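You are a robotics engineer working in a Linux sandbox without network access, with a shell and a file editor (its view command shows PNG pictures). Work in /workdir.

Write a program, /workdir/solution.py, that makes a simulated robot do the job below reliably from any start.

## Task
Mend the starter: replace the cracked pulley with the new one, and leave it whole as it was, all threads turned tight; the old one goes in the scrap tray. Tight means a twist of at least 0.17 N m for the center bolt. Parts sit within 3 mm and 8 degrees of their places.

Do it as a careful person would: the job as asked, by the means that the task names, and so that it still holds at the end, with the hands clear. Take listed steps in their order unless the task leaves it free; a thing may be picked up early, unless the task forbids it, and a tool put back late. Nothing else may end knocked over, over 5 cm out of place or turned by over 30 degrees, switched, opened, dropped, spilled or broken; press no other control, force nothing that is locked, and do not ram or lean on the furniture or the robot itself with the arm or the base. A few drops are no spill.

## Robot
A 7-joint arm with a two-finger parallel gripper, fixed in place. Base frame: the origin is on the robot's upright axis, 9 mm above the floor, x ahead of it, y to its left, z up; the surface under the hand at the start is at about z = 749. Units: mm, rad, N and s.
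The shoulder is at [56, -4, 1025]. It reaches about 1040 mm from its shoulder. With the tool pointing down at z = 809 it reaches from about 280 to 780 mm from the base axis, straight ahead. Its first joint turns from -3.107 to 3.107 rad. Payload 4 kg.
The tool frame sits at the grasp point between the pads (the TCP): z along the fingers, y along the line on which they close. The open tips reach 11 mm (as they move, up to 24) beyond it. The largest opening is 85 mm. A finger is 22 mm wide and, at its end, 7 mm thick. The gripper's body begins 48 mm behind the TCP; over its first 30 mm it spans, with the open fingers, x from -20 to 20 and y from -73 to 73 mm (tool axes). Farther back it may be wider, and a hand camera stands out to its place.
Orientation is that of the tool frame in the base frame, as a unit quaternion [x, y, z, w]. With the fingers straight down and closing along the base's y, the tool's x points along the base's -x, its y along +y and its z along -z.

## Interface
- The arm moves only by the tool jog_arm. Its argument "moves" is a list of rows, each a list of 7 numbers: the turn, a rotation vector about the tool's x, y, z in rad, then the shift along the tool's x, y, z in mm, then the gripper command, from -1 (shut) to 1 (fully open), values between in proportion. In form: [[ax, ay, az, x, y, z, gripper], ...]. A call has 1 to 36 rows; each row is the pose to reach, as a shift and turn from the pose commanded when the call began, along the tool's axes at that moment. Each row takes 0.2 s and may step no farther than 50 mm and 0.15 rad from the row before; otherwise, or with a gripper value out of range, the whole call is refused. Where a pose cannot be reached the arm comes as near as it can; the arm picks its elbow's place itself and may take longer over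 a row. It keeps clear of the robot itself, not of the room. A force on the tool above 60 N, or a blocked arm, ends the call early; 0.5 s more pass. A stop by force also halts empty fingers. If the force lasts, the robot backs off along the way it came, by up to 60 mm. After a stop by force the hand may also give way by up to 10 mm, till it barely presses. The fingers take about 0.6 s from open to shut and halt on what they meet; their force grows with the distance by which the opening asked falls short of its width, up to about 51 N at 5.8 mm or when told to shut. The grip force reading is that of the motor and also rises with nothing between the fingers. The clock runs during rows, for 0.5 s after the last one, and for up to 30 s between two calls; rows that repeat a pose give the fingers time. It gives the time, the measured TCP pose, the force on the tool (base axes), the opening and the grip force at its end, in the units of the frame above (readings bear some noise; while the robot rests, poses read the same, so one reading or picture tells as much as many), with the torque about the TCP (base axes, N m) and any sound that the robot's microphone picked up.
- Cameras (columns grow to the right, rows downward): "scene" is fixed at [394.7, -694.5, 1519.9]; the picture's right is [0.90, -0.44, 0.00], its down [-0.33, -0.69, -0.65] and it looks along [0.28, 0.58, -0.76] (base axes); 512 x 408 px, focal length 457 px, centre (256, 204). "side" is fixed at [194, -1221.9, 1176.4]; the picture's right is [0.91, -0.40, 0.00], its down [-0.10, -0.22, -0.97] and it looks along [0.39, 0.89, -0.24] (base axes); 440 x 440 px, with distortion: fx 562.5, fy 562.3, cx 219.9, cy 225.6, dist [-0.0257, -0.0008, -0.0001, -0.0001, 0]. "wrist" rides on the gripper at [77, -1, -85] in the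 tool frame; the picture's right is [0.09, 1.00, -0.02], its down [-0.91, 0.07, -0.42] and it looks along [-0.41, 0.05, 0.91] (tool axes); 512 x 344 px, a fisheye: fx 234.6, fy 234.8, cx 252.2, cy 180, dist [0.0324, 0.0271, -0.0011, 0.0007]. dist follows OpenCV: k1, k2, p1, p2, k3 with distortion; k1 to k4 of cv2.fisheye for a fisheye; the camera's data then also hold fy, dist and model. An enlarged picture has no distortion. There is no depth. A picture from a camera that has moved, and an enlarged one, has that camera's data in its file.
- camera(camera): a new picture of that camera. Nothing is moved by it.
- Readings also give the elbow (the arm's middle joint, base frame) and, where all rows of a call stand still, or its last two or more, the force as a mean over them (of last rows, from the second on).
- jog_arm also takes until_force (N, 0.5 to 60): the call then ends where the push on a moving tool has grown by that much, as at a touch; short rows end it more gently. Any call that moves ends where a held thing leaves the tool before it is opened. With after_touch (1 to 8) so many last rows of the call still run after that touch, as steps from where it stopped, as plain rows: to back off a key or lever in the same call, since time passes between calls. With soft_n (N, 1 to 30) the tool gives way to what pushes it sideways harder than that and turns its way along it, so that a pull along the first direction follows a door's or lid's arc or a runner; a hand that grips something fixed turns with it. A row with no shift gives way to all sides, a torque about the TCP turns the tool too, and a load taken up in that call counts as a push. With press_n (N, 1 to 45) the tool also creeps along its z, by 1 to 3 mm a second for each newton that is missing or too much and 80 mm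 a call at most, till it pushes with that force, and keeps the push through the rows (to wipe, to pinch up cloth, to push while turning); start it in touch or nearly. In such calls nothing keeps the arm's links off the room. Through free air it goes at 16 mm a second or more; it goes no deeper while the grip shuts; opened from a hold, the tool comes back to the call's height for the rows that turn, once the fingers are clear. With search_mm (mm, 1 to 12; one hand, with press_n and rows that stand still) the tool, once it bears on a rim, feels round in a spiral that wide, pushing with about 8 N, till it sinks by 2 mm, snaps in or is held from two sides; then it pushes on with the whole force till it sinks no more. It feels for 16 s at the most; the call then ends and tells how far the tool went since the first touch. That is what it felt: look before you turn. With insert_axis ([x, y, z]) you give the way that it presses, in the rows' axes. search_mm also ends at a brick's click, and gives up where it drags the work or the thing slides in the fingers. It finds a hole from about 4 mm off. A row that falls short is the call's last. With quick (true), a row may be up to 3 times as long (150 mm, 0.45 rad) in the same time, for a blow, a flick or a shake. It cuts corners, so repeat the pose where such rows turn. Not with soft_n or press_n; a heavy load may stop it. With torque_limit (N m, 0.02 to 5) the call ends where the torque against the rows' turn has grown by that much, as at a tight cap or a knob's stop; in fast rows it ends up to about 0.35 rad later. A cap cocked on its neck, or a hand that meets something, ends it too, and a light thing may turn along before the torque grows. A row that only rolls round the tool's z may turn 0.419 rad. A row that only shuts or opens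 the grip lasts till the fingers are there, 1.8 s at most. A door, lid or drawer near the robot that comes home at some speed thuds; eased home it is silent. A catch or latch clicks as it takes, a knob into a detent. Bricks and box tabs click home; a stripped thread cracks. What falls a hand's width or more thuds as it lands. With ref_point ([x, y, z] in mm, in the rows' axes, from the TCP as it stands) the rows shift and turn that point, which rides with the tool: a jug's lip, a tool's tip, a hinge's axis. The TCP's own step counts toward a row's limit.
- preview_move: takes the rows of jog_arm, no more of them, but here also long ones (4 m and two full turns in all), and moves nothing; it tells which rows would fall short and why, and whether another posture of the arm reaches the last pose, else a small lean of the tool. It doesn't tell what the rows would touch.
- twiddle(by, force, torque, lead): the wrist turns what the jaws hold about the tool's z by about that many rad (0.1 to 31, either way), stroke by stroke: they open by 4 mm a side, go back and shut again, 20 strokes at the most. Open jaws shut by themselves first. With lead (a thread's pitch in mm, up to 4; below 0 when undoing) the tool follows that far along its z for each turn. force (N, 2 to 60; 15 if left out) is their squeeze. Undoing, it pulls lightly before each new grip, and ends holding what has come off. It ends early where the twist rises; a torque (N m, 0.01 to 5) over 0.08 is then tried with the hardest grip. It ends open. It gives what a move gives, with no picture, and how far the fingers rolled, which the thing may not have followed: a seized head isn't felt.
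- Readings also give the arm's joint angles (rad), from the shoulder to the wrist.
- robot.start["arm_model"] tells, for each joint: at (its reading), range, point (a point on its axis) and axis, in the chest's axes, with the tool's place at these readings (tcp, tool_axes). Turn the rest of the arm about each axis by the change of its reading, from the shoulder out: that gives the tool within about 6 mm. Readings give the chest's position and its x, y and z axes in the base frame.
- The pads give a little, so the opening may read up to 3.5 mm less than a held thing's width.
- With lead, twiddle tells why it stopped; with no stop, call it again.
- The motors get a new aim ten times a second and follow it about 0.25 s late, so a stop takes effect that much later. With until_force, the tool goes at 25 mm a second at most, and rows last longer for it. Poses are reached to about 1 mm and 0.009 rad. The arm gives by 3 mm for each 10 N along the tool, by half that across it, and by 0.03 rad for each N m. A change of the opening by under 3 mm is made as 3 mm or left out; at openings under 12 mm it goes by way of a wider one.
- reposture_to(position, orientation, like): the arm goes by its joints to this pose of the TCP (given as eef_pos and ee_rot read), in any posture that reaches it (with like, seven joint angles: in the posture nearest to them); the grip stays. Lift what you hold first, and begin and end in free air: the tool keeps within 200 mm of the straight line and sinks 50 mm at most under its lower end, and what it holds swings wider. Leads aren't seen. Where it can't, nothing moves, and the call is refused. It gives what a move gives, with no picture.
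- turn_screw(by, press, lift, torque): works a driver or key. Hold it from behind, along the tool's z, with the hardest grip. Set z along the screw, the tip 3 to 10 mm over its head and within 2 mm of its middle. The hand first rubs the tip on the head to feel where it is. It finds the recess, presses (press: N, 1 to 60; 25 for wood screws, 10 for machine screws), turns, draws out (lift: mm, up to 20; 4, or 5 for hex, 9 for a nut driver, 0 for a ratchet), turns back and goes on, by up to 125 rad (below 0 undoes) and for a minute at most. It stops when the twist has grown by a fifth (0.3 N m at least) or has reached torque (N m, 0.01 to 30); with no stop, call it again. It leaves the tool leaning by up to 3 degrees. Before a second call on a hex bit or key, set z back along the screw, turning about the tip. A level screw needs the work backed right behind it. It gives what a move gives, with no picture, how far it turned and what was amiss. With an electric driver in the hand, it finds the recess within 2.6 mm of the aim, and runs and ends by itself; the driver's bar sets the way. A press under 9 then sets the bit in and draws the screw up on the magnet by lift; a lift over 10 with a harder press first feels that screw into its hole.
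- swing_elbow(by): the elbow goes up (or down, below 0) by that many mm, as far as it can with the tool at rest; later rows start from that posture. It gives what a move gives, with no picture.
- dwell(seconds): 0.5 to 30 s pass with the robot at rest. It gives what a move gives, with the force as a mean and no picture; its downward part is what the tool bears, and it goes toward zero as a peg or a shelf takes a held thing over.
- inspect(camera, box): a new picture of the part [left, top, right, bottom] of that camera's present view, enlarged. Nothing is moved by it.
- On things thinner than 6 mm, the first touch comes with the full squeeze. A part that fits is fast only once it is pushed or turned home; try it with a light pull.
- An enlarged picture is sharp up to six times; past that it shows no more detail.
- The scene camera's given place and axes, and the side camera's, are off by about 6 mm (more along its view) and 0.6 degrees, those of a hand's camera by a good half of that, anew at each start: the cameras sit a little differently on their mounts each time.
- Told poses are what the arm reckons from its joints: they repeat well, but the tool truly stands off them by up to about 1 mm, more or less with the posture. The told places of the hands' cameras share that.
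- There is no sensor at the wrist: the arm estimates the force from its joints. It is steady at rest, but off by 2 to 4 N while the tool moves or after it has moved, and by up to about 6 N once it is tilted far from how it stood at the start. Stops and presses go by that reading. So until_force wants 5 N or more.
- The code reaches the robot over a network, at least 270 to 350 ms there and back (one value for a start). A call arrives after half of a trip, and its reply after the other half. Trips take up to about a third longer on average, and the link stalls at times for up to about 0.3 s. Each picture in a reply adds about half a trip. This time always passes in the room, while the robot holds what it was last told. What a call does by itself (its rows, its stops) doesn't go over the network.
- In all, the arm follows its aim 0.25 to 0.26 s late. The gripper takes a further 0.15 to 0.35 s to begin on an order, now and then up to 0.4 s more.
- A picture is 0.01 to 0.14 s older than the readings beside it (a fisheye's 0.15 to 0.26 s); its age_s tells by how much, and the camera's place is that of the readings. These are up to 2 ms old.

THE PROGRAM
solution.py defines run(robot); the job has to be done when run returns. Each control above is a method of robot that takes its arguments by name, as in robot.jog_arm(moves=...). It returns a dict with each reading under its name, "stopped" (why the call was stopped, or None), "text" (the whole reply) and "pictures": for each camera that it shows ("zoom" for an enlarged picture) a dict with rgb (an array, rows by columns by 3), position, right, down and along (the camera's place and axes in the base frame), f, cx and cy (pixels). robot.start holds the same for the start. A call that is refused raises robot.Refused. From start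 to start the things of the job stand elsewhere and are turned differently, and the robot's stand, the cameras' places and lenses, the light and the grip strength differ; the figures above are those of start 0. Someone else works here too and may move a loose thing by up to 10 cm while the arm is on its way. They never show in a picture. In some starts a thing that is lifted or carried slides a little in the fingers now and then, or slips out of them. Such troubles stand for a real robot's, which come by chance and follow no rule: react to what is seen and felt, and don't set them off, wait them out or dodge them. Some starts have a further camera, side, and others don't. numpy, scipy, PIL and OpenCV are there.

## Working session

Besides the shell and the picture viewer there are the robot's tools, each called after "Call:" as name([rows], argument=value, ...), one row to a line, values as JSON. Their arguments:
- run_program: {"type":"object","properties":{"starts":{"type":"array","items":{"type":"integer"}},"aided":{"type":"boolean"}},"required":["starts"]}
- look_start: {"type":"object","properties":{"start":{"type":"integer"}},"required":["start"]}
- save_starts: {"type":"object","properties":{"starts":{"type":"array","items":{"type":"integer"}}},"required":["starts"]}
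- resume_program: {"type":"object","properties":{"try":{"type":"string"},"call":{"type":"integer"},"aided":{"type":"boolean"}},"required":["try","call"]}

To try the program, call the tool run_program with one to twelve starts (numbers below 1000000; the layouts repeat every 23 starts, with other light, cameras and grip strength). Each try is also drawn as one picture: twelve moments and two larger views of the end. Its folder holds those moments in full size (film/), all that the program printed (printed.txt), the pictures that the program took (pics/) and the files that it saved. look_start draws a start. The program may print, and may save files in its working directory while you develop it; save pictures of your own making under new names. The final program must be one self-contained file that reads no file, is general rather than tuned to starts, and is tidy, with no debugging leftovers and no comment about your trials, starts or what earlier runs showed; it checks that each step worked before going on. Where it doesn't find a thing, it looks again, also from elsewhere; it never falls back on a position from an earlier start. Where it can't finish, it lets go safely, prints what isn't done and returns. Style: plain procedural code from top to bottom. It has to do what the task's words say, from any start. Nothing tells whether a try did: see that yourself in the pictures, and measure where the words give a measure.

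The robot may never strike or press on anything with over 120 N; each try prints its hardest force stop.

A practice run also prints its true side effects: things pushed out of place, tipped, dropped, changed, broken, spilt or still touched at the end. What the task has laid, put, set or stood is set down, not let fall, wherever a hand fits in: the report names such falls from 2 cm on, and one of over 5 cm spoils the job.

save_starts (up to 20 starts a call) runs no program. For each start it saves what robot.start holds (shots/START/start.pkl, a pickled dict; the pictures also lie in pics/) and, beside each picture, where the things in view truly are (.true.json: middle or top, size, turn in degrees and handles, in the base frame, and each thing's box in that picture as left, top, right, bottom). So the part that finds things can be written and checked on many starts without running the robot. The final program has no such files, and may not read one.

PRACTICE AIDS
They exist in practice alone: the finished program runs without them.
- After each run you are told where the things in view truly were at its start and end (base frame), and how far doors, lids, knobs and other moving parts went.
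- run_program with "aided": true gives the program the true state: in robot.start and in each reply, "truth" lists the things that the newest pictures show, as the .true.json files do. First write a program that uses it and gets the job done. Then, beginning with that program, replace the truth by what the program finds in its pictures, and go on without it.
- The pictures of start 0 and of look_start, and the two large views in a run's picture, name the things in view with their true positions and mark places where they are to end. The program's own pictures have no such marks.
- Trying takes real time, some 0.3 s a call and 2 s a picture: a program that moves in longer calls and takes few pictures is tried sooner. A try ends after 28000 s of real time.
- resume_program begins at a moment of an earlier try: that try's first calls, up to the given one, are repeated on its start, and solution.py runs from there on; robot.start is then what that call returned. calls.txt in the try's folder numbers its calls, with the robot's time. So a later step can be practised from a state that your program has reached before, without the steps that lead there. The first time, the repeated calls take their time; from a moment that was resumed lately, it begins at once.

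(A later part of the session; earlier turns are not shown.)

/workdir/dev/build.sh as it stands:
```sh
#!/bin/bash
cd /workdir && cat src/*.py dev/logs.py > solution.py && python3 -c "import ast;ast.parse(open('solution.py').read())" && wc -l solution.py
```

Call:
run_program(starts=[1030,1031,1032,1033,1034,1035,1036,1037,1038,1039,1040,1041])

```text
start 1030: the program ran to its end; ended at 1128 s after 367 calls; force stops 0; side effects: none; picture: runs/043_start1030/film.png
truly, at the start (base frame, mm): new pulley middle [532.0, -497.0, 770.0], turned -175.0 degrees; starter pawl middle [588.0, -345.0, 801.0], turned -104.0 degrees; starter pawl middle [599.0, -277.0, 801.0], turned 76.0 degrees; pawl retainer middle [593.0, -311.0, 815.0], turned -104.0 degrees; center bolt middle [593.0, -311.0, 819.0], turned -104.0 degrees; cracked pulley middle [593.0, -311.0, 794.0], turned -104.0 degrees; scrap tray top [656.0, 14.0, 760.0], turned -116.0 degrees; scrap tray middle [656.0, 14.0, 766.0], turned -116.0 degrees; spark plug middle [658.0, 344.0, 805.0], turned -104.0 degrees; cover bolt middle [668.0, 385.0, 778.0], turned -104.0 degrees; cover gasket middle [825.0, 221.0, 764.0], turned -138.0 degrees; cover bolt middle [678.0, 425.0, 778.0], turned -104.0 degrees
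truly, at the end (base frame, mm): new pulley middle [593.0, -311.0, 794.0], turned -103.0 degrees; starter pawl middle [588.0, -346.0, 801.0], turned -102.0 degrees; starter pawl middle [599.0, -277.0, 801.0], turned 77.0 degrees; pawl retainer middle [593.0, -311.0, 815.0], turned -104.0 degrees; center bolt middle [593.0, -311.0, 819.0], turned 50.0 degrees; cracked pulley middle [657.0, 14.0, 774.0], turned -68.0 degrees; scrap tray top [656.0, 14.0, 760.0], turned -116.0 degrees; scrap tray middle [656.0, 14.0, 766.0], turned -116.0 degrees; cover gasket middle [825.0, 221.0, 764.0], turned -138.0 degrees; spark plug middle [658.0, 344.0, 805.0], turned -104.0 degrees; cover bolt middle [668.0, 385.0, 778.0], turned -104.0 degrees; chain lube can middle [340.0, -324.0, 840.0], turned 7.0 degrees
The center bolt is down and has taken a twist of 0.30 N m.
The starter is mended and the cracked pulley lies in the scrap tray.

start 1031: the program ran to its end; ended at 1126 s after 374 calls; force stops 0; side effects: none; picture: runs/043_start1031/film.png
truly, at the start (base frame, mm): new pulley middle [679.0, -387.0, 764.0], turned -180.0 degrees; starter pawl middle [671.0, -258.0, 795.0], turned -84.0 degrees; starter pawl middle [658.0, -189.0, 795.0], turned 96.0 degrees; pawl retainer middle [665.0, -223.0, 809.0], turned -84.0 degrees; center bolt middle [665.0, -223.0, 814.0], turned -84.0 degrees; cracked pulley middle [665.0, -223.0, 788.0], turned -84.0 degrees; scrap tray top [580.0, 5.0, 753.0], turned -109.0 degrees; paint can middle [399.0, -251.0, 825.0], turned 0.0 degrees
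truly, at the end (base frame, mm): new pulley middle [665.0, -223.0, 788.0], turned -83.0 degrees; starter pawl middle [672.0, -257.0, 795.0], turned -83.0 degrees; starter pawl middle [658.0, -189.0, 795.0], turned 97.0 degrees; pawl retainer middle [665.0, -223.0, 809.0], turned -83.0 degrees; center bolt middle [665.0, -223.0, 814.0], turned 21.0 degrees; cracked pulley middle [580.0, 5.0, 768.0], turned -68.0 degrees; scrap tray top [580.0, 5.0, 753.0], turned -109.0 degrees; scrap tray middle [580.0, 5.0, 760.0], turned -109.0 degrees; paint can middle [399.0, -251.0, 825.0], turned 0.0 degrees; cover gasket middle [637.0, 356.0, 762.0], turned -84.0 degrees; leaflet middle [903.0, -166.0, 876.0], turned -94.0 degrees; spark plug middle [509.0, 412.0, 796.0], turned -84.0 degrees
The center bolt is down and has taken a twist of 0.30 N m.
The starter is mended and the cracked pulley lies in the scrap tray.

start 1032: the program ran to its end; ended at 1117 s after 374 calls; force stops 0; side effects: none; picture: runs/043_start1032/film.png
truly, at the start (base frame, mm): new pulley middle [272.0, -670.0, 818.0], turned -154.0 degrees; starter pawl middle [386.0, -567.0, 848.0], turned -148.0 degrees; starter pawl middle [447.0, -521.0, 848.0], turned 32.0 degrees; pawl retainer middle [417.0, -544.0, 863.0], turned -148.0 degrees; center bolt middle [417.0, -544.0, 867.0], turned -148.0 degrees; cracked pulley middle [417.0, -544.0, 842.0], turned -148.0 degrees; scrap tray top [615.0, -353.0, 807.0], turned -168.0 degrees
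truly, at the end (base frame, mm): new pulley middle [417.0, -544.0, 842.0], turned -149.0 degrees; starter pawl middle [386.0, -566.0, 848.0], turned -149.0 degrees; starter pawl middle [447.0, -522.0, 848.0], turned 32.0 degrees; pawl retainer middle [416.0, -545.0, 863.0], turned -147.0 degrees; center bolt middle [417.0, -544.0, 867.0], turned -127.0 degrees; cracked pulley middle [616.0, -354.0, 822.0], turned -135.0 degrees; scrap tray top [615.0, -353.0, 807.0], turned -168.0 degrees; scrap tray middle [615.0, -353.0, 814.0], turned -168.0 degrees; cover gasket middle [967.0, -247.0, 817.0], turned -148.0 degrees
The center bolt is down and has taken a twist of 0.30 N m.
The starter is mended and the cracked pulley lies in the scrap tray.

start 1033: the program ran to its end; ended at 1118 s after 381 calls; force stops 0; side effects: none; picture: runs/043_start1033/film.png
truly, at the start (base frame, mm): new pulley middle [643.0, -349.0, 752.0], turned 37.0 degrees; starter pawl middle [690.0, -202.0, 785.0], turned -81.0 degrees; starter pawl middle [673.0, -129.0, 785.0], turned 99.0 degrees; pawl retainer middle [682.0, -165.0, 801.0], turned -81.0 degrees; center bolt middle [682.0, -165.0, 805.0], turned -81.0 degrees; cracked pulley middle [682.0, -165.0, 778.0], turned -81.0 degrees; scrap tray top [676.0, 228.0, 741.0], turned -82.0 degrees; mineral spirits bottle middle [492.0, -66.0, 856.0], turned 54.0 degrees
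truly, at the end (base frame, mm): new pulley middle [682.0, -166.0, 778.0], turned 99.0 degrees; starter pawl middle [691.0, -202.0, 785.0], turned -81.0 degrees; starter pawl middle [674.0, -129.0, 785.0], turned 99.0 degrees; pawl retainer middle [682.0, -166.0, 801.0], turned -81.0 degrees; center bolt middle [682.0, -165.0, 805.0], turned 69.0 degrees; cracked pulley middle [675.0, 228.0, 756.0], turned -45.0 degrees; scrap tray top [676.0, 228.0, 741.0], turned -82.0 degrees; scrap tray middle [676.0, 228.0, 748.0], turned -82.0 degrees; cover gasket middle [627.0, 418.0, 749.0], turned -81.0 degrees; mineral spirits bottle middle [492.0, -66.0, 856.0], turned 54.0 degrees; valve cover middle [673.0, 535.0, 773.0], turned -91.0 degrees; spark plug middle [489.0, 471.0, 782.0], turned -81.0 degrees
The center bolt is down and has taken a twist of 0.30 N m.
The starter is mended and the cracked pulley lies in the scrap tray.

start 1034: the program ran to its end; ended at 1175 s after 380 calls; force stops 0; side effects: none; picture: runs/043_start1034/film.png
truly, at the start (base frame, mm): new pulley middle [587.0, 110.0, 756.0], turned -10.0 degrees; starter pawl middle [657.0, -206.0, 784.0], turned -88.0 degrees; starter pawl middle [650.0, -143.0, 784.0], turned 92.0 degrees; pawl retainer middle [654.0, -175.0, 798.0], turned -88.0 degrees; center bolt middle [654.0, -175.0, 801.0], turned -88.0 degrees; cracked pulley middle [654.0, -175.0, 778.0], turned -88.0 degrees; scrap tray top [615.0, -427.0, 747.0], turned -68.0 degrees; spark plug middle [541.0, 460.0, 793.0], turned -88.0 degrees; cover gasket middle [669.0, 393.0, 754.0], turned -88.0 degrees; cover bolt middle [540.0, 501.0, 766.0], turned -88.0 degrees; cover bolt middle [538.0, 541.0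, 766.0], turned -88.0 degrees; valve cover middle [666.0, 551.0, 778.0], turned -94.0 degrees
truly, at the end (base frame, mm): new pulley middle [653.0, -175.0, 778.0], turned -87.0 degrees; starter pawl middle [657.0, -206.0, 784.0], turned -87.0 degrees; pawl retainer middle [654.0, -175.0, 798.0], turned -87.0 degrees; center bolt middle [654.0, -175.0, 801.0], turned 104.0 degrees; cracked pulley middle [617.0, -428.0, 760.0], turned -91.0 degrees; scrap tray top [615.0, -427.0, 747.0], turned -68.0 degrees; scrap tray middle [615.0, -427.0, 753.0], turned -68.0 degrees; leaflet middle [878.0, -169.0, 868.0], turned -100.0 degrees
The center bolt is down and has taken a twist of 0.30 N m.
The starter is mended and the cracked pulley lies in the scrap tray.

start 1035: the program ran to its end; ended at 1234 s after 414 calls; force stops 0; side effects: none; picture: runs/043_start1035/film.png
truly, at the start (base frame, mm): new pulley middle [638.0, -400.0, 764.0], turned 13.0 degrees; starter pawl middle [666.0, -261.0, 795.0], turned -93.0 degrees; starter pawl middle [665.0, -189.0, 795.0], turned 87.0 degrees; pawl retainer middle [665.0, -225.0, 810.0], turned -93.0 degrees; center bolt middle [665.0, -225.0, 814.0], turned -93.0 degrees; cracked pulley middle [665.0, -225.0, 789.0], turned -93.0 degrees; scrap tray top [683.0, 39.0, 753.0], turned -73.0 degrees; paint can middle [412.0, -184.0, 826.0], turned 20.0 degrees; brake fluid bottle middle [410.0, 58.0, 859.0], turned -39.0 degrees; scrap tray middle [683.0, 39.0, 760.0], turned -73.0 degrees
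truly, at the end (base frame, mm): new pulley middle [666.0, -225.0, 789.0], turned 87.0 degrees; starter pawl middle [667.0, -261.0, 795.0], turned -93.0 degrees; starter pawl middle [665.0, -190.0, 795.0], turned 87.0 degrees; pawl retainer middle [666.0, -225.0, 810.0], turned -93.0 degrees; center bolt middle [665.0, -225.0, 815.0], turned -79.0 degrees; cracked pulley middle [683.0, 39.0, 768.0], turned -68.0 degrees; scrap tray top [683.0, 39.0, 753.0], turned -73.0 degrees; scrap tray middle [683.0, 39.0, 760.0], turned -73.0 degrees; brake fluid bottle middle [410.0, 58.0, 859.0], turned -39.0 degrees; paint can middle [412.0, -184.0, 826.0], turned 20.0 degrees; cover gasket middle [737.0, 360.0, 762.0], turned -93.0 degrees; spark plug middle [607.0, 437.0, 798.0], turned -93.0 degrees; leaflet middle [993.0, -155.0, 878.0], turned -90.0 degrees
The center bolt is down and has taken a twist of 0.30 N m.
The starter is mended and the cracked pulley lies in the scrap tray.

start 1036: the program ran to its end; ended at 1103 s after 374 calls; force stops 0; side effects: none; picture: runs/043_start1036/film.png
truly, at the start (base frame, mm): new pulley middle [566.0, -95.0, 725.0], turned -33.0 degrees; starter pawl middle [778.0, -40.0, 754.0], turned -77.0 degrees; starter pawl middle [759.0, 23.0, 754.0], turned 103.0 degrees; pawl retainer middle [768.0, -9.0, 768.0], turned -77.0 degrees; center bolt middle [768.0, -9.0, 772.0], turned -77.0 degrees; cracked pulley middle [768.0, -9.0, 748.0], turned -77.0 degrees; scrap tray top [649.0, 221.0, 715.0], turned -60.0 degrees; spray bottle middle [381.0, 209.0, 842.0], turned -138.0 degrees; paint can middle [358.0, 398.0, 788.0], turned -45.0 degrees; scrap tray middle [649.0, 221.0, 722.0], turned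 -60.0 degrees
truly, at the end (base frame, mm): new pulley middle [768.0, -9.0, 748.0], turned -77.0 degrees; starter pawl middle [778.0, -41.0, 754.0], turned -77.0 degrees; starter pawl middle [759.0, 22.0, 754.0], turned 103.0 degrees; pawl retainer middle [769.0, -9.0, 768.0], turned -78.0 degrees; center bolt middle [768.0, -9.0, 772.0], turned -25.0 degrees; cracked pulley middle [650.0, 221.0, 729.0], turned -68.0 degrees; scrap tray top [649.0, 221.0, 715.0], turned -60.0 degrees; scrap tray middle [649.0, 221.0, 722.0], turned -60.0 degrees; spray bottle middle [381.0, 209.0, 842.0], turned -138.0 degrees; paint can middle [358.0, 398.0, 788.0], turned -45.0 degrees; cover gasket middle [682.0, 569.0, 724.0], turned -77.0 degrees; spark plug middle [531.0, 606.0, 758.0], turned -77.0 degrees
The center bolt is down and has taken a twist of 0.30 N m.
The starter is mended and the cracked pulley lies in the scrap tray.

start 1037: the program ran to its end; ended at 1195 s after 376 calls; force stops 0; side effects: none; picture: runs/043_start1037/film.png
truly, at the start (base frame, mm): new pulley middle [624.0, -391.0, 773.0], turned 9.0 degrees; starter pawl middle [706.0, -231.0, 806.0], turned -82.0 degrees; starter pawl middle [690.0, -158.0, 806.0], turned 98.0 degrees; pawl retainer middle [698.0, -195.0, 822.0], turned -82.0 degrees; center bolt middle [698.0, -195.0, 826.0], turned -82.0 degrees; cracked pulley middle [698.0, -195.0, 799.0], turned -82.0 degrees; scrap tray top [719.0, 98.0, 762.0], turned -75.0 degrees; brake fluid bottle middle [493.0, -68.0, 867.0], turned 141.0 degrees; spark plug middle [511.0, 439.0, 803.0], turned -82.0 degrees; cover gasket middle [654.0, 388.0, 770.0], turned -82.0 degrees; cover bolt middle [505.0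, 483.0, 778.0], turned -82.0 degrees; scrap tray middle [719.0, 98.0, 769.0], turned -75.0 degrees; cover bolt middle [498.0, 528.0, 778.0], turned -82.0 degrees
truly, at the end (base frame, mm): new pulley middle [698.0, -195.0, 799.0], turned 97.0 degrees; starter pawl middle [705.0, -231.0, 806.0], turned -83.0 degrees; starter pawl middle [691.0, -158.0, 806.0], turned 98.0 degrees; pawl retainer middle [698.0, -195.0, 822.0], turned -82.0 degrees; center bolt middle [698.0, -195.0, 826.0], turned -46.0 degrees; cracked pulley middle [720.0, 98.0, 777.0], turned -67.0 degrees; scrap tray top [719.0, 98.0, 762.0], turned -75.0 degrees; scrap tray middle [719.0, 98.0, 769.0], turned -75.0 degrees; brake fluid bottle middle [493.0, -68.0, 867.0], turned 141.0 degrees; spray can middle [967.0, 125.0, 853.0], turned -77.0 degrees; cover gasket middle [654.0, 388.0, 770.0], turned -82.0 degrees; spark plug middle [511.0, 439.0, 803.0], turned -82.0 degrees; cover bolt middle [505.0, 483.0, 778.0], turned -82.0 degrees
The center bolt is down and has taken a twist of 0.30 N m.
The starter is mended and the cracked pulley lies in the scrap tray.

start 1038: the program ran to its end; ended at 1060 s after 364 calls; force stops 0; side effects: none; picture: runs/043_start1038/film.png
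truly, at the start (base frame, mm): new pulley middle [460.0, -494.0, 809.0], turned 84.0 degrees; starter pawl middle [602.0, -391.0, 840.0], turned -99.0 degrees; starter pawl middle [608.0, -319.0, 840.0], turned 81.0 degrees; pawl retainer middle [605.0, -355.0, 855.0], turned -99.0 degrees; center bolt middle [605.0, -355.0, 859.0], turned -99.0 degrees; cracked pulley middle [605.0, -355.0, 834.0], turned -99.0 degrees; scrap tray top [679.0, 62.0, 798.0], turned -56.0 degrees
truly, at the end (base frame, mm): new pulley middle [605.0, -355.0, 834.0], turned 80.0 degrees; starter pawl middle [602.0, -390.0, 840.0], turned -100.0 degrees; starter pawl middle [608.0, -319.0, 840.0], turned 80.0 degrees; pawl retainer middle [605.0, -355.0, 855.0], turned -99.0 degrees; center bolt middle [605.0, -355.0, 859.0], turned 49.0 degrees; cracked pulley middle [680.0, 63.0, 813.0], turned -46.0 degrees; scrap tray top [679.0, 62.0, 798.0], turned -56.0 degrees; scrap tray middle [679.0, 62.0, 805.0], turned -56.0 degrees; cover gasket middle [747.0, 268.0, 808.0], turned -99.0 degrees; spark plug middle [622.0, 364.0, 848.0], turned -99.0 degrees; cover bolt middle [631.0, 415.0, 819.0], turned -99.0 degrees; cover bolt middle [639.0, 467.0, 819.0], turned -99.0 degrees
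The center bolt is down and has taken a twist of 0.30 N m.
The starter is mended and the cracked pulley lies in the scrap tray.

start 1039: the program ran to its end; ended at 1115 s after 365 calls; force stops 0; side effects: none; picture: runs/043_start1039/film.png
truly, at the start (base frame, mm): new pulley middle [638.0, -324.0, 743.0], turned -13.0 degrees; starter pawl middle [661.0, -135.0, 772.0], turned -94.0 degrees; starter pawl middle [661.0, -70.0, 772.0], turned 86.0 degrees; pawl retainer middle [661.0, -103.0, 786.0], turned -94.0 degrees; center bolt middle [661.0, -103.0, 789.0], turned -94.0 degrees; cracked pulley middle [661.0, -103.0, 766.0], turned -94.0 degrees; scrap tray top [615.0, 124.0, 733.0], turned -92.0 degrees; brake fluid bottle middle [386.0, 143.0, 837.0], turned 28.0 degrees; scrap tray middle [615.0, 124.0, 740.0], turned -92.0 degrees
truly, at the end (base frame, mm): new pulley middle [661.0, -103.0, 766.0], turned 86.0 degrees; starter pawl middle [662.0, -135.0, 772.0], turned -94.0 degrees; starter pawl middle [661.0, -70.0, 772.0], turned 86.0 degrees; pawl retainer middle [661.0, -103.0, 786.0], turned -95.0 degrees; center bolt middle [661.0, -103.0, 789.0], turned -69.0 degrees; cracked pulley middle [615.0, 125.0, 747.0], turned -90.0 degrees; scrap tray top [615.0, 124.0, 733.0], turned -92.0 degrees; scrap tray middle [615.0, 124.0, 740.0], turned -92.0 degrees; brake fluid bottle middle [386.0, 143.0, 837.0], turned 28.0 degrees; cover gasket middle [739.0, 467.0, 738.0], turned -94.0 degrees
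The center bolt is down and has taken a twist of 0.30 N m.
The starter is mended and the cracked pulley lies in the scrap tray.

start 1040: the program ran to its end; ended at 1617 s after 546 calls; force stops 0; side effects: none; picture: runs/043_start1040/film.png
truly, at the start (base frame, mm): new pulley middle [614.0, 350.0, 735.0], turned 138.0 degrees; starter pawl middle [655.0, 76.0, 766.0], turned -85.0 degrees; starter pawl middle [643.0, 148.0, 766.0], turned 95.0 degrees; pawl retainer middle [649.0, 112.0, 781.0], turned -85.0 degrees; center bolt middle [649.0, 112.0, 785.0], turned -85.0 degrees; cracked pulley middle [649.0, 112.0, 759.0], turned -85.0 degrees; scrap tray top [574.0, -142.0, 724.0], turned -106.0 degrees; spray can middle [378.0, 71.0, 824.0], turned 172.0 degrees; spark plug socket middle [436.0, 173.0, 770.0], turned -166.0 degrees; scrap tray middle [574.0, -142.0, 731.0], turned -106.0 degrees
truly, at the end (base frame, mm): new pulley middle [649.0, 112.0, 759.0], turned 96.0 degrees; starter pawl middle [656.0, 76.0, 766.0], turned -84.0 degrees; starter pawl middle [642.0, 148.0, 766.0], turned 96.0 degrees; pawl retainer middle [649.0, 112.0, 781.0], turned -84.0 degrees; center bolt middle [649.0, 112.0, 785.0], turned -31.0 degrees; cracked pulley middle [575.0, -141.0, 739.0], turned -112.0 degrees; scrap tray top [574.0, -142.0, 724.0], turned -106.0 degrees; scrap tray middle [574.0, -142.0, 731.0], turned -106.0 degrees; spray can middle [378.0, 71.0, 824.0], turned 172.0 degrees; spark plug socket middle [436.0, 173.0, 770.0], turned -166.0 degrees; leaflet middle [910.0, 83.0, 858.0], turned -92.0 degrees
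The center bolt is down and has taken a twist of 0.30 N m.
The starter is mended and the cracked pulley lies in the scrap tray.

start 1041: the program ran to its end; ended at 1186 s after 394 calls; force stops 0; side effects: none; picture: runs/043_start1041/film.png
truly, at the start (base frame, mm): new pulley middle [627.0, 31.0, 722.0], turned -121.0 degrees; starter pawl middle [635.0, -386.0, 754.0], turned -95.0 degrees; starter pawl middle [636.0, -313.0, 754.0], turned 85.0 degrees; pawl retainer middle [636.0, -349.0, 769.0], turned -95.0 degrees; center bolt middle [636.0, -349.0, 773.0], turned -95.0 degrees; cracked pulley middle [636.0, -349.0, 747.0], turned -95.0 degrees; scrap tray top [561.0, -573.0, 710.0], turned -102.0 degrees; paint can middle [410.0, -14.0, 781.0], turned -98.0 degrees
truly, at the end (base frame, mm): new pulley middle [636.0, -349.0, 747.0], turned -95.0 degrees; starter pawl middle [635.0, -386.0, 754.0], turned -96.0 degrees; starter pawl middle [637.0, -313.0, 754.0], turned 85.0 degrees; pawl retainer middle [636.0, -350.0, 769.0], turned -96.0 degrees; center bolt middle [636.0, -349.0, 773.0], turned -86.0 degrees; cracked pulley middle [562.0, -573.0, 726.0], turned -90.0 degrees; scrap tray top [561.0, -573.0, 710.0], turned -102.0 degrees; scrap tray middle [561.0, -573.0, 718.0], turned -102.0 degrees; leaflet middle [878.0, -309.0, 832.0], turned -97.0 degrees
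The center bolt is down and has taken a twist of 0.30 N m.
The starter is mended and the cracked pulley lies in the scrap tray.
```

```bash
cd /workdir && for s in 1030 1033 1034 1035 1040 1041; do echo -n "$s: $(ls runs/043_start$s/pics/*zoom*.png | wc -l) zooms, twiddles $(grep -c twiddle runs/043_start$s/calls.txt); "; done; echo; for s in 1031 1032 1036 1037 1038 1039; do echo -n "$s: $(ls runs/043_start$s/pics/*zoom*.png | wc -l); "; done; cat > dev/sheet.py <<'E'
import sys,glob,cv2,numpy as np
d,a,b,out=sys.argv[1],int(sys.argv[2]),int(sys.argv[3]),sys.argv[4]
w=int(sys.argv[5]) if len(sys.argv)>5 else 170
F=sorted(glob.glob(f'runs/{d}/pics/*zoom*.png'))
T=[]
for i,f in list(enumerate(F))[a:b]:
    im=cv2.resize(cv2.imread(f),(w,w),interpolation=cv2.INTER_AREA); cv2.putText(im,str(i),(3,16),0,0.55,(0,255,0),2); T.append(im)
n=1530//w
while len(T)%n: T.append(T[0]*0)
cv2.imwrite(out,np.vstack([np.hstack(T[i:i+n]) for i in range(0,len(T),n)]))
E
python3 dev/sheet.py 043_start1040 6 200 dev/a.png 150; python3 dev/sheet.py 043_start1034 24 200 dev/b.png 190
```

```text
1030: 49 zooms, twiddles 6; 1033: 53 zooms, twiddles 6; 1034: 52 zooms, twiddles 7; 1035: 55 zooms, twiddles 6; 1040: 73 zooms, twiddles 6; 1041: 52 zooms, twiddles 7; 
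1031: 49; 1032: 49; 1036: 52; 1037: 49; 1038: 49; 1039: 49; 
```

View /workdir/dev/a.png

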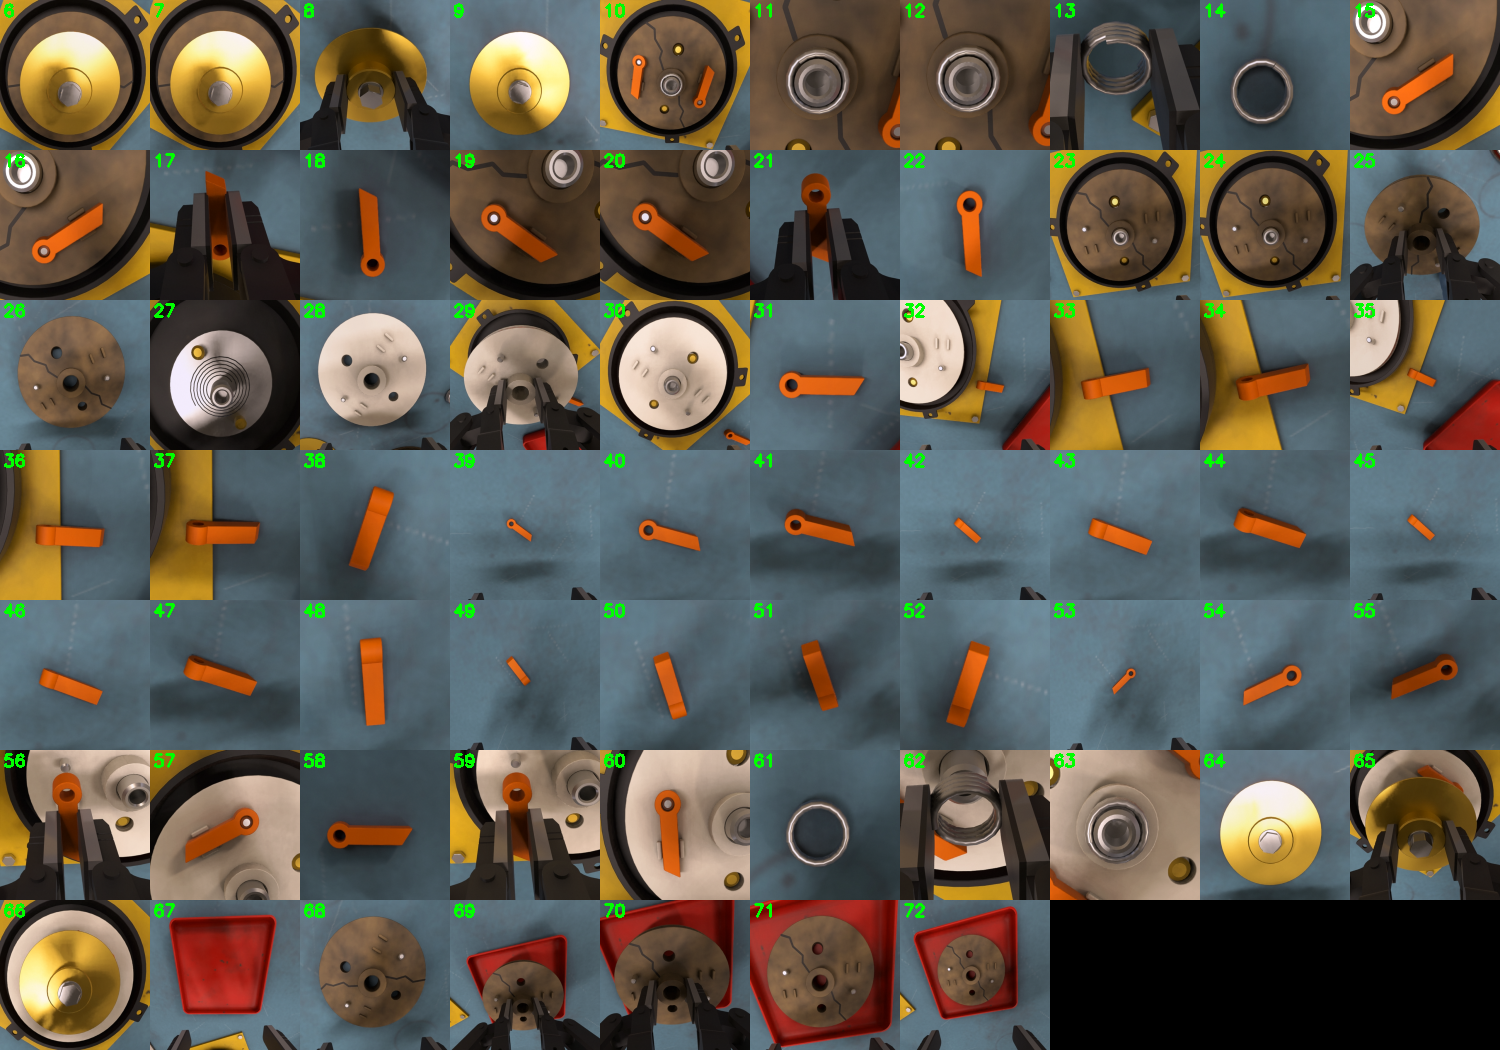

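View /workdir/dev/b.png

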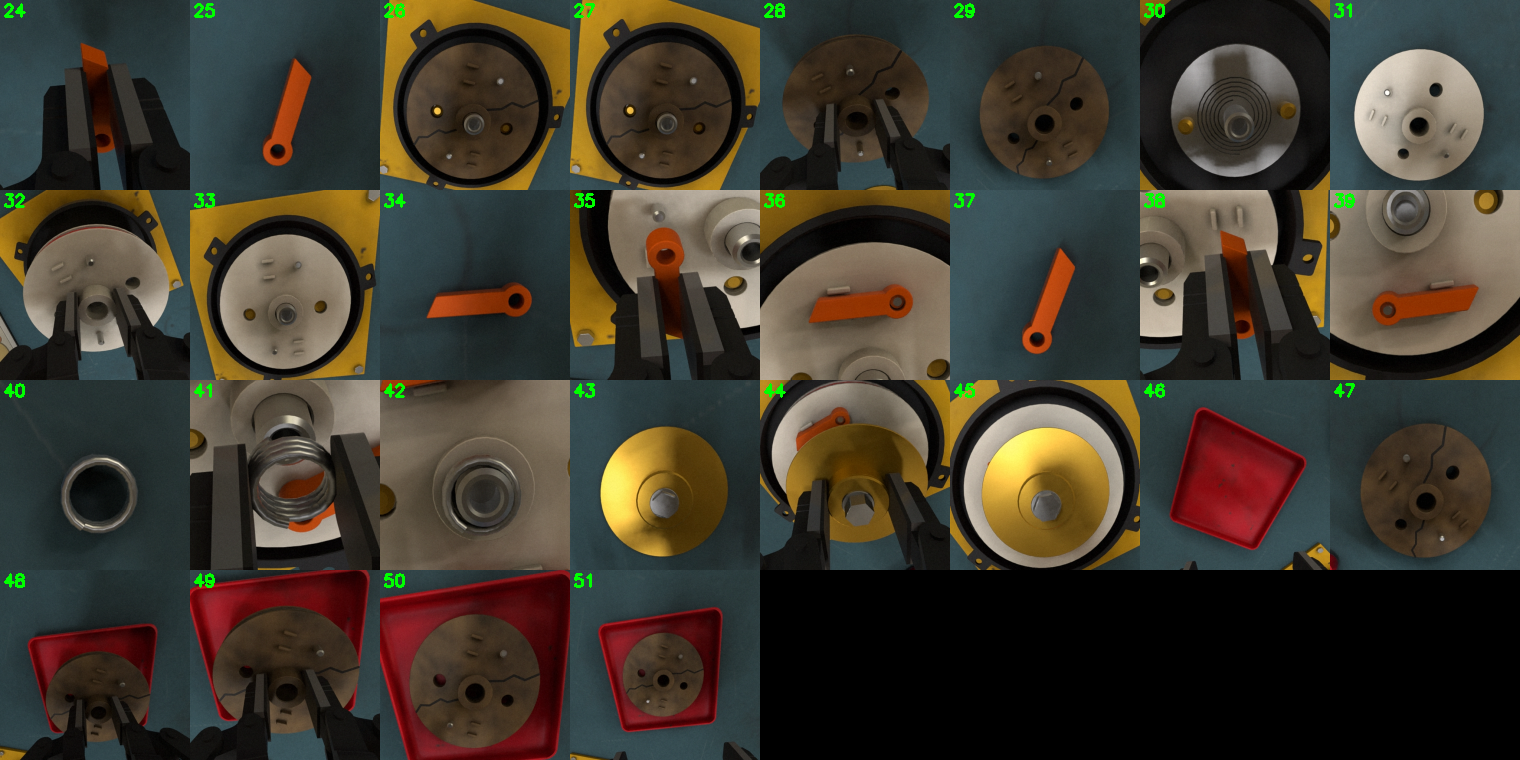

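```bash
cd /workdir && python3 dev/sheet.py 043_start1035 6 200 /tmp/1.png 90; python3 dev/sheet.py 043_start1033 6 200 /tmp/2.png 90; python3 dev/sheet.py 043_start1036 6 200 /tmp/3.png 90; python3 dev/sheet.py 043_start1041 6 200 /tmp/4.png 90;  python3 dev/sheet.py 043_start1034 6 23 /tmp/5.png 90; python3 -c "
import cv2,numpy as np
cv2.imwrite('dev/a.png',np.vstack([np.vstack([cv2.imread(f'/tmp/{i}.png'),np.full((8,1530,3),255,np.uint8)]) for i in range(1,6)]))"
```

```text
(no output)
```

View /workdir/dev/a.png

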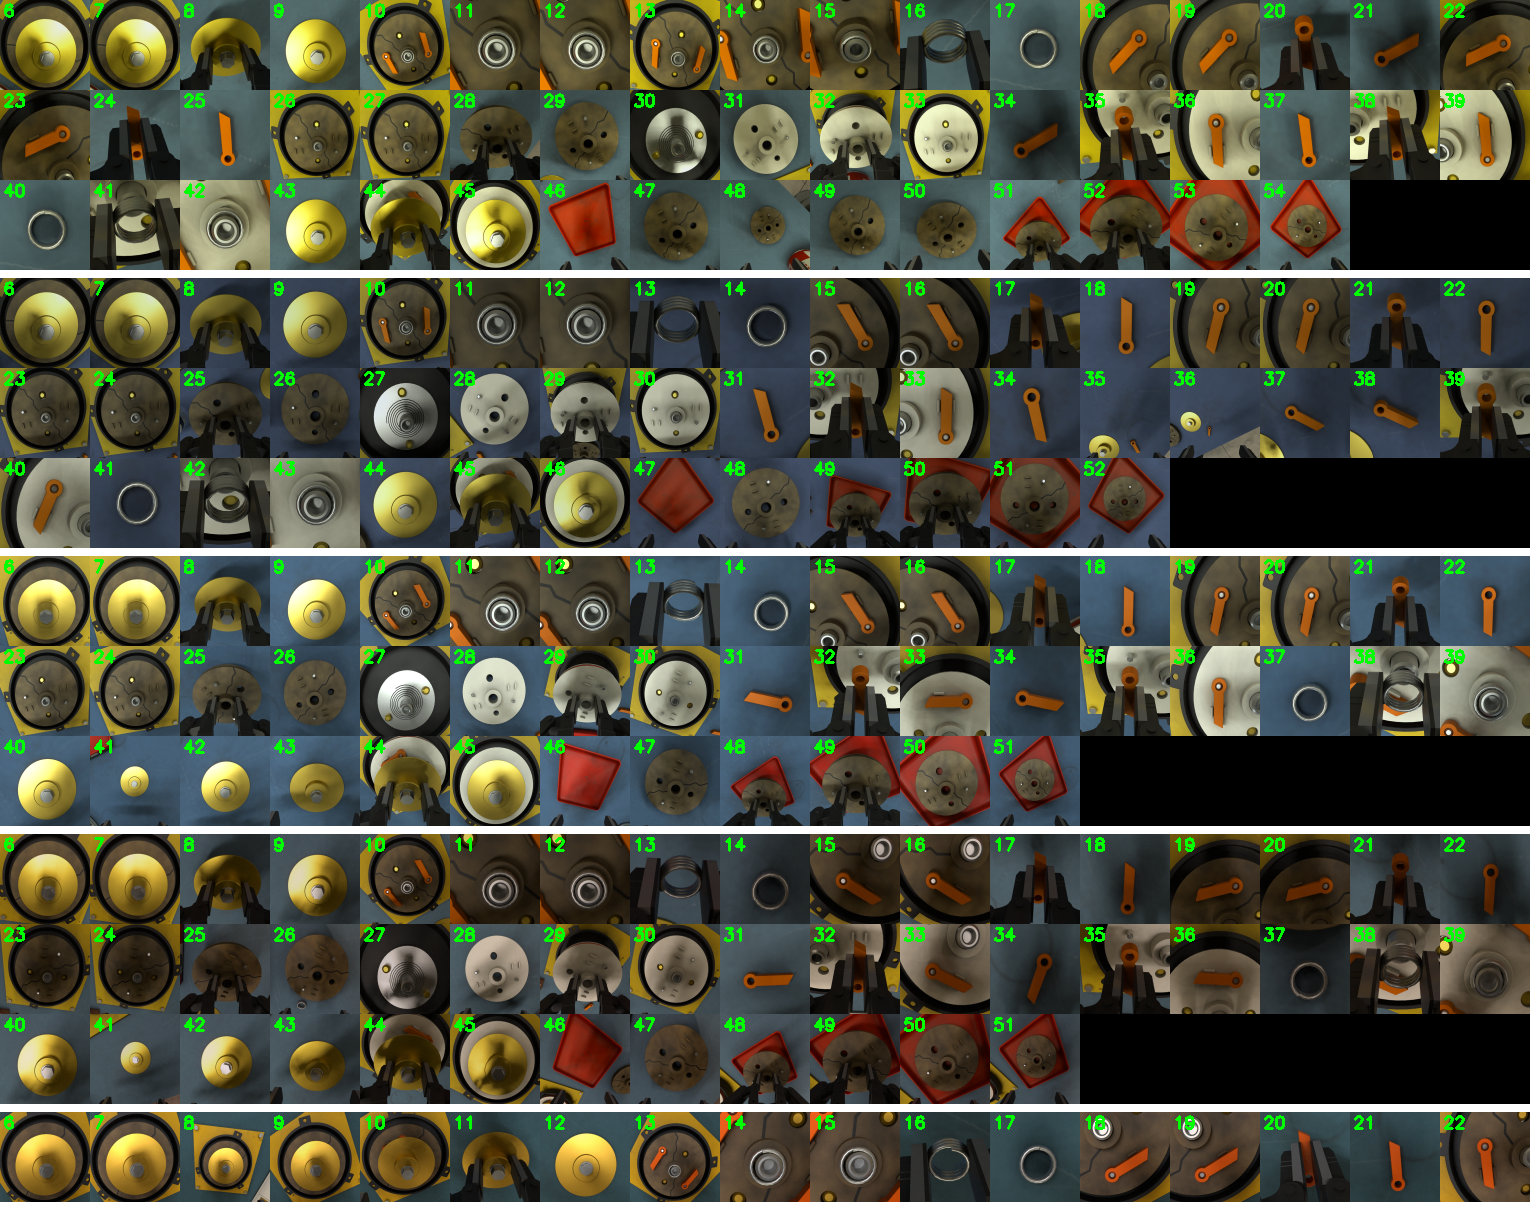

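```bash
cd /workdir && cat > dev/between.py <<'E'
import sys,glob,json
def show(d,k):
    L=open(f'runs/{d}/calls.txt').read().split('\n'); idx=[i for i,l in enumerate(L) if 'inspect' in l]
    seg=L[idx[k]:idx[k+1]+1]; t=[float(l.split()[1]) for l in seg]
    print(d,k,' '.join(f"{b-a:.1f}"+(' '.join(l.split()[4:])[:60]) for a,b,l in zip(t,t[1:],seg[1:])))
for s,k in [(1035,12),(1035,15),(1035,47),(1035,50),(1033,34),(1036,40),(1036,43),(1041,40),(1041,43),(1034,7),(1034,10),(1040,31)]: show(f'043_start{s}',k)
E
python3 dev/between.py; for r in 026 029; do for d in runs/${r}_*; do echo -n "$(ls $d/pics/*zoom*.png | wc -l) "; done; echo; done; ls runs/043_start1036/pics | sed -n 100,104p; cat $(ls runs/043_start1036/pics/*zoom*.json | sed -n 41p) | head -c 600
```

```text
043_start1035 12 1.7 1.5 2.4 1.6 2.8 0.8 1.4 1.9 2.6 1.4 0.4
043_start1035 15 1.8 1.9 1.4 1.5 2.4 1.6 2.9 1.2 4.0 0.4
043_start1035 47 2.2 4.0 1.4 2.4 1.4 2.9 2.0 1.5 1.8 4.0 0.4
043_start1035 50 5.3 4.8 2.8 1.5 2.6 1.6 2.8 2.0 4.9 4.9 4.8 0.4
043_start1033 34 1.8 1.4 1.4 2.7 1.4 1.4 1.8 2.0 2.6 0.3
043_start1036 40 1.6 1.5 1.4 2.6 2.2 2.2 1.6 1.9 1.4 2.6 0.3
043_start1036 43 1.8 4.8 2.0 1.4 2.7 2.1 2.8 2.0 4.8 0.4
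043_start1041 40 1.6 1.5 1.4 2.4 2.4 2.8 1.4 1.6 1.9 2.7 0.3
043_start1041 43 1.8 1.5 1.4 2.4 2.1 2.8 2.2 4.0 0.3
043_start1034 7 1.7 1.4 1.5 2.6 1.4 2.6 1.4 1.8 1.4 1.5 2.2 1.8 1.4 1.4 1.5 30.0 1.6 1.6 1.8 4.1 0.3
043_start1034 10 1.7 4.0 1.5 2.6 1.4 2.8 1.0 4.0 0.3
043_start1040 31 5.2 1.9 2.5 1.4 2.9 2.0 2.8 1.4 1.9 1.9 2.7 1.4 0.4
49 49 49 49 53 49 52 53 49 49 54 49 
49 49 49 52 49 52 53 43 49 49 53 55 
323_zoom.png
326_zoom.json
326_zoom.png
328_zoom.json
328_zoom.png
{"position": [575.8, 45.9, 855.0], "right": [-0.3961, -0.9161, -0.0621], "down": [-0.8118, 0.3179, 0.4899], "along": [-0.429, 0.2444, -0.8696], "f": 586.3, "cx": 220.1, "cy": 520.3, "age_s": 0.181}
```

```bash
cd /workdir && dev/build.sh
```

```text
1430 solution.py
```

Call:
run_program(starts=[1033,1034,1035,1036,1041], aided=true)

```text
start 1033: the program ran to its end; ended at 1063 s after 362 calls; force stops 0; side effects: none; picture: runs/044_start1033/film.png
truly, at the start (base frame, mm): new pulley middle [643.0, -349.0, 752.0], turned 37.0 degrees; starter pawl middle [690.0, -202.0, 785.0], turned -81.0 degrees; starter pawl middle [673.0, -129.0, 785.0], turned 99.0 degrees; pawl retainer middle [682.0, -165.0, 801.0], turned -81.0 degrees; center bolt middle [682.0, -165.0, 805.0], turned -81.0 degrees; cracked pulley middle [682.0, -165.0, 778.0], turned -81.0 degrees; scrap tray top [676.0, 228.0, 741.0], turned -82.0 degrees; mineral spirits bottle middle [492.0, -66.0, 856.0], turned 54.0 degrees
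truly, at the end (base frame, mm): new pulley middle [682.0, -165.0, 778.0], turned 98.0 degrees; starter pawl middle [690.0, -202.0, 785.0], turned -82.0 degrees; starter pawl middle [674.0, -129.0, 785.0], turned 99.0 degrees; pawl retainer middle [682.0, -166.0, 801.0], turned -80.0 degrees; center bolt middle [682.0, -165.0, 805.0], turned 80.0 degrees; cracked pulley middle [675.0, 229.0, 756.0], turned -45.0 degrees; scrap tray top [676.0, 228.0, 741.0], turned -82.0 degrees; scrap tray middle [676.0, 228.0, 748.0], turned -82.0 degrees; cover gasket middle [627.0, 418.0, 749.0], turned -81.0 degrees; mineral spirits bottle middle [492.0, -66.0, 856.0], turned 54.0 degrees; valve cover middle [673.0, 535.0, 773.0], turned -91.0 degrees; spark plug middle [489.0, 471.0, 782.0], turned -81.0 degrees
The center bolt is down and has taken a twist of 0.30 N m.
The starter is mended and the cracked pulley lies in the scrap tray.

start 1034: the program ran to its end; ended at 1146 s after 364 calls; force stops 0; side effects: none; picture: runs/044_start1034/film.png
truly, at the start (base frame, mm): new pulley middle [587.0, 110.0, 756.0], turned -10.0 degrees; starter pawl middle [657.0, -206.0, 784.0], turned -88.0 degrees; starter pawl middle [650.0, -143.0, 784.0], turned 92.0 degrees; pawl retainer middle [654.0, -175.0, 798.0], turned -88.0 degrees; center bolt middle [654.0, -175.0, 801.0], turned -88.0 degrees; cracked pulley middle [654.0, -175.0, 778.0], turned -88.0 degrees; scrap tray top [615.0, -427.0, 747.0], turned -68.0 degrees; spark plug middle [541.0, 460.0, 793.0], turned -88.0 degrees; cover gasket middle [669.0, 393.0, 754.0], turned -88.0 degrees; cover bolt middle [540.0, 501.0, 766.0], turned -88.0 degrees; cover bolt middle [538.0, 541.0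, 766.0], turned -88.0 degrees; valve cover middle [666.0, 551.0, 778.0], turned -94.0 degrees
truly, at the end (base frame, mm): new pulley middle [653.0, -175.0, 778.0], turned -87.0 degrees; starter pawl middle [657.0, -207.0, 784.0], turned -88.0 degrees; pawl retainer middle [654.0, -175.0, 798.0], turned -88.0 degrees; center bolt middle [654.0, -175.0, 801.0], turned 100.0 degrees; cracked pulley middle [616.0, -427.0, 760.0], turned -113.0 degrees; scrap tray top [615.0, -427.0, 747.0], turned -68.0 degrees; scrap tray middle [615.0, -427.0, 753.0], turned -68.0 degrees; leaflet middle [878.0, -169.0, 868.0], turned -100.0 degrees
The center bolt is down and has taken a twist of 0.30 N m.
The starter is mended and the cracked pulley lies in the scrap tray.

start 1035: the program ran to its end; ended at 1084 s after 362 calls; force stops 0; side effects: none; picture: runs/044_start1035/film.png
truly, at the start (base frame, mm): new pulley middle [638.0, -400.0, 764.0], turned 13.0 degrees; starter pawl middle [666.0, -261.0, 795.0], turned -93.0 degrees; starter pawl middle [665.0, -189.0, 795.0], turned 87.0 degrees; pawl retainer middle [665.0, -225.0, 810.0], turned -93.0 degrees; center bolt middle [665.0, -225.0, 814.0], turned -93.0 degrees; cracked pulley middle [665.0, -225.0, 789.0], turned -93.0 degrees; scrap tray top [683.0, 39.0, 753.0], turned -73.0 degrees; brake fluid bottle middle [377.0, -152.0, 859.0], turned -39.0 degrees; scrap tray middle [683.0, 39.0, 760.0], turned -73.0 degrees
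truly, at the end (base frame, mm): new pulley middle [665.0, -225.0, 789.0], turned 87.0 degrees; starter pawl middle [666.0, -261.0, 795.0], turned -93.0 degrees; starter pawl middle [664.0, -189.0, 795.0], turned 87.0 degrees; pawl retainer middle [666.0, -225.0, 810.0], turned -93.0 degrees; center bolt middle [665.0, -225.0, 815.0], turned -81.0 degrees; cracked pulley middle [683.0, 39.0, 768.0], turned -73.0 degrees; scrap tray top [683.0, 39.0, 753.0], turned -73.0 degrees; scrap tray middle [683.0, 39.0, 760.0], turned -73.0 degrees; brake fluid bottle middle [377.0, -152.0, 859.0], turned -39.0 degrees; cover gasket middle [737.0, 360.0, 762.0], turned -93.0 degrees; leaflet middle [993.0, -155.0, 878.0], turned -90.0 degrees; spark plug middle [607.0, 437.0, 798.0], turned -93.0 degrees
The center bolt is down and has taken a twist of 0.30 N m.
The starter is mended and the cracked pulley lies in the scrap tray.

start 1036: the program ran to its end; ended at 1082 s after 361 calls; force stops 0; side effects: none; picture: runs/044_start1036/film.png
truly, at the start (base frame, mm): new pulley middle [566.0, -95.0, 725.0], turned -33.0 degrees; starter pawl middle [778.0, -40.0, 754.0], turned -77.0 degrees; starter pawl middle [759.0, 23.0, 754.0], turned 103.0 degrees; pawl retainer middle [768.0, -9.0, 768.0], turned -77.0 degrees; center bolt middle [768.0, -9.0, 772.0], turned -77.0 degrees; cracked pulley middle [768.0, -9.0, 748.0], turned -77.0 degrees; scrap tray top [649.0, 221.0, 715.0], turned -60.0 degrees; spray bottle middle [381.0, 209.0, 842.0], turned -138.0 degrees; paint can middle [358.0, 398.0, 788.0], turned -45.0 degrees; scrap tray middle [649.0, 221.0, 722.0], turned -60.0 degrees
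truly, at the end (base frame, mm): new pulley middle [768.0, -9.0, 748.0], turned -78.0 degrees; starter pawl middle [778.0, -40.0, 754.0], turned -78.0 degrees; starter pawl middle [759.0, 23.0, 754.0], turned 102.0 degrees; pawl retainer middle [769.0, -9.0, 768.0], turned -78.0 degrees; center bolt middle [768.0, -9.0, 772.0], turned -30.0 degrees; cracked pulley middle [649.0, 221.0, 729.0], turned -68.0 degrees; scrap tray top [649.0, 221.0, 715.0], turned -60.0 degrees; scrap tray middle [649.0, 221.0, 722.0], turned -60.0 degrees; spray bottle middle [381.0, 209.0, 842.0], turned -138.0 degrees; paint can middle [358.0, 398.0, 788.0], turned -45.0 degrees; cover gasket middle [682.0, 569.0, 724.0], turned -77.0 degrees; spark plug middle [531.0, 606.0, 758.0], turned -77.0 degrees
The center bolt is down and has taken a twist of 0.30 N m.
The starter is mended and the cracked pulley lies in the scrap tray.

start 1041: the program ran to its end; ended at 1245 s after 400 calls; force stops 0; side effects: none; picture: runs/044_start1041/film.png
truly, at the start (base frame, mm): new pulley middle [627.0, 31.0, 722.0], turned -121.0 degrees; starter pawl middle [635.0, -386.0, 754.0], turned -95.0 degrees; starter pawl middle [636.0, -313.0, 754.0], turned 85.0 degrees; pawl retainer middle [636.0, -349.0, 769.0], turned -95.0 degrees; center bolt middle [636.0, -349.0, 773.0], turned -95.0 degrees; cracked pulley middle [636.0, -349.0, 747.0], turned -95.0 degrees; scrap tray top [561.0, -573.0, 710.0], turned -102.0 degrees
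truly, at the end (base frame, mm): new pulley middle [635.0, -349.0, 747.0], turned -96.0 degrees; starter pawl middle [634.0, -386.0, 754.0], turned -97.0 degrees; starter pawl middle [637.0, -313.0, 754.0], turned 84.0 degrees; pawl retainer middle [636.0, -350.0, 769.0], turned -95.0 degrees; center bolt middle [636.0, -349.0, 773.0], turned -86.0 degrees; cracked pulley middle [560.0, -573.0, 726.0], turned -113.0 degrees; scrap tray top [561.0, -573.0, 710.0], turned -102.0 degrees; scrap tray middle [561.0, -573.0, 718.0], turned -102.0 degrees; leaflet middle [878.0, -309.0, 832.0], turned -97.0 degrees
The center bolt is down and has taken a twist of 0.30 N m.
The starter is mended and the cracked pulley lies in the scrap tray.
```

```bash
cd /workdir && cp dev/final_043.py solution.py && md5sum solution.py && python3 dev/sum.py 044 | cut -c1-700; grep -B2 -A3 -E "left the|STUCK" runs/044_start1041/log.txt | cut -c1-220 | head -30
```

```text
a38751b1f85d0cab3e7a12daf614995c  solution.py
1033 The center bolt is down and has taken a twist of 0.30 N m.
OK :: cal4/2 h1.035 s1.065 off |ret #8slid |spr |fir |sec |old |new |fir |sec |spr |ret TIGHT |old
1034 The center bolt is down and has taken a twist of 0.30 N m.
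OK :: cal4/2 h0.872 s0.907 off |ret |spr |fir |sec |old |new L20 p0:20 p2:-0 #31fir=0.0 #32fir=0.0 SEAR |fir L9 p0:7 p2:1 |sec L10 p0:9 p2:4 p3.5:-1 |spr |ret TIGHT |old
1035 The center bolt is down and has taken a twist of 0.30 N m.
OK :: cal4/1 h0.989 s1.025 off |ret |spr |fir |sec |old |new |fir #32slid |sec |spr |ret TIGHT |old
1036 The center bolt is down and has taken a twist of 0.30 N m.
OK :: cal4/2 h0.914 s0.932 off |ret |spr #13spr=0.55 #13slid |fir |sec |old |new L20 p0:20 p2:-1 |fir L9 p0:1 p2:1 |sec L9 p0:0 |spr |ret TIGHT |old
1041 The center bolt is down and has taken a twist of 0.30 N m.
OK :: cal4/2 h1.027 s1.046 off |ret |spr L1 p0:1 |fir |sec |old |new L40 p0:24 p2:-0 |fir L10 p0:9 p2:-0 |sec L10 p0:10 p2:4 p3.5:2 |spr |ret <840.5'stopped in row 10: the held thing left the tool; the commanded pose is now the measured one'] [440.2, -335.5,> STUCK SEAR |ret TIGHT #47old=0.0 #48old=0.0 SEAR |old
828.2 grip 0.07 [0.   0.   3.85] 5.105 True 59.607 0 -0.0
837.6 took retainer 37.2 37.232 [-0.29  0.03  0.56]
840.5   note ['stopped in row 10: the held thing left the tool; the commanded pose is now the measured one'] [440.2, -335.5, 751.4] 16.3
840.5 STUCK
843.7 SEARCH retainer
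847.7 #41 see retainer [ 439.61 -335.55  706.72] -0.5 1.6 sup 0.97 err [ 0.61 -0.55  0.72]  tilt 0
855.6 #42 see retainer [ 439.6  -335.6   705.97] -0.5 1.7 sup 0.92 err [ 0.6  -0.6  -0.03]  tilt 0
```

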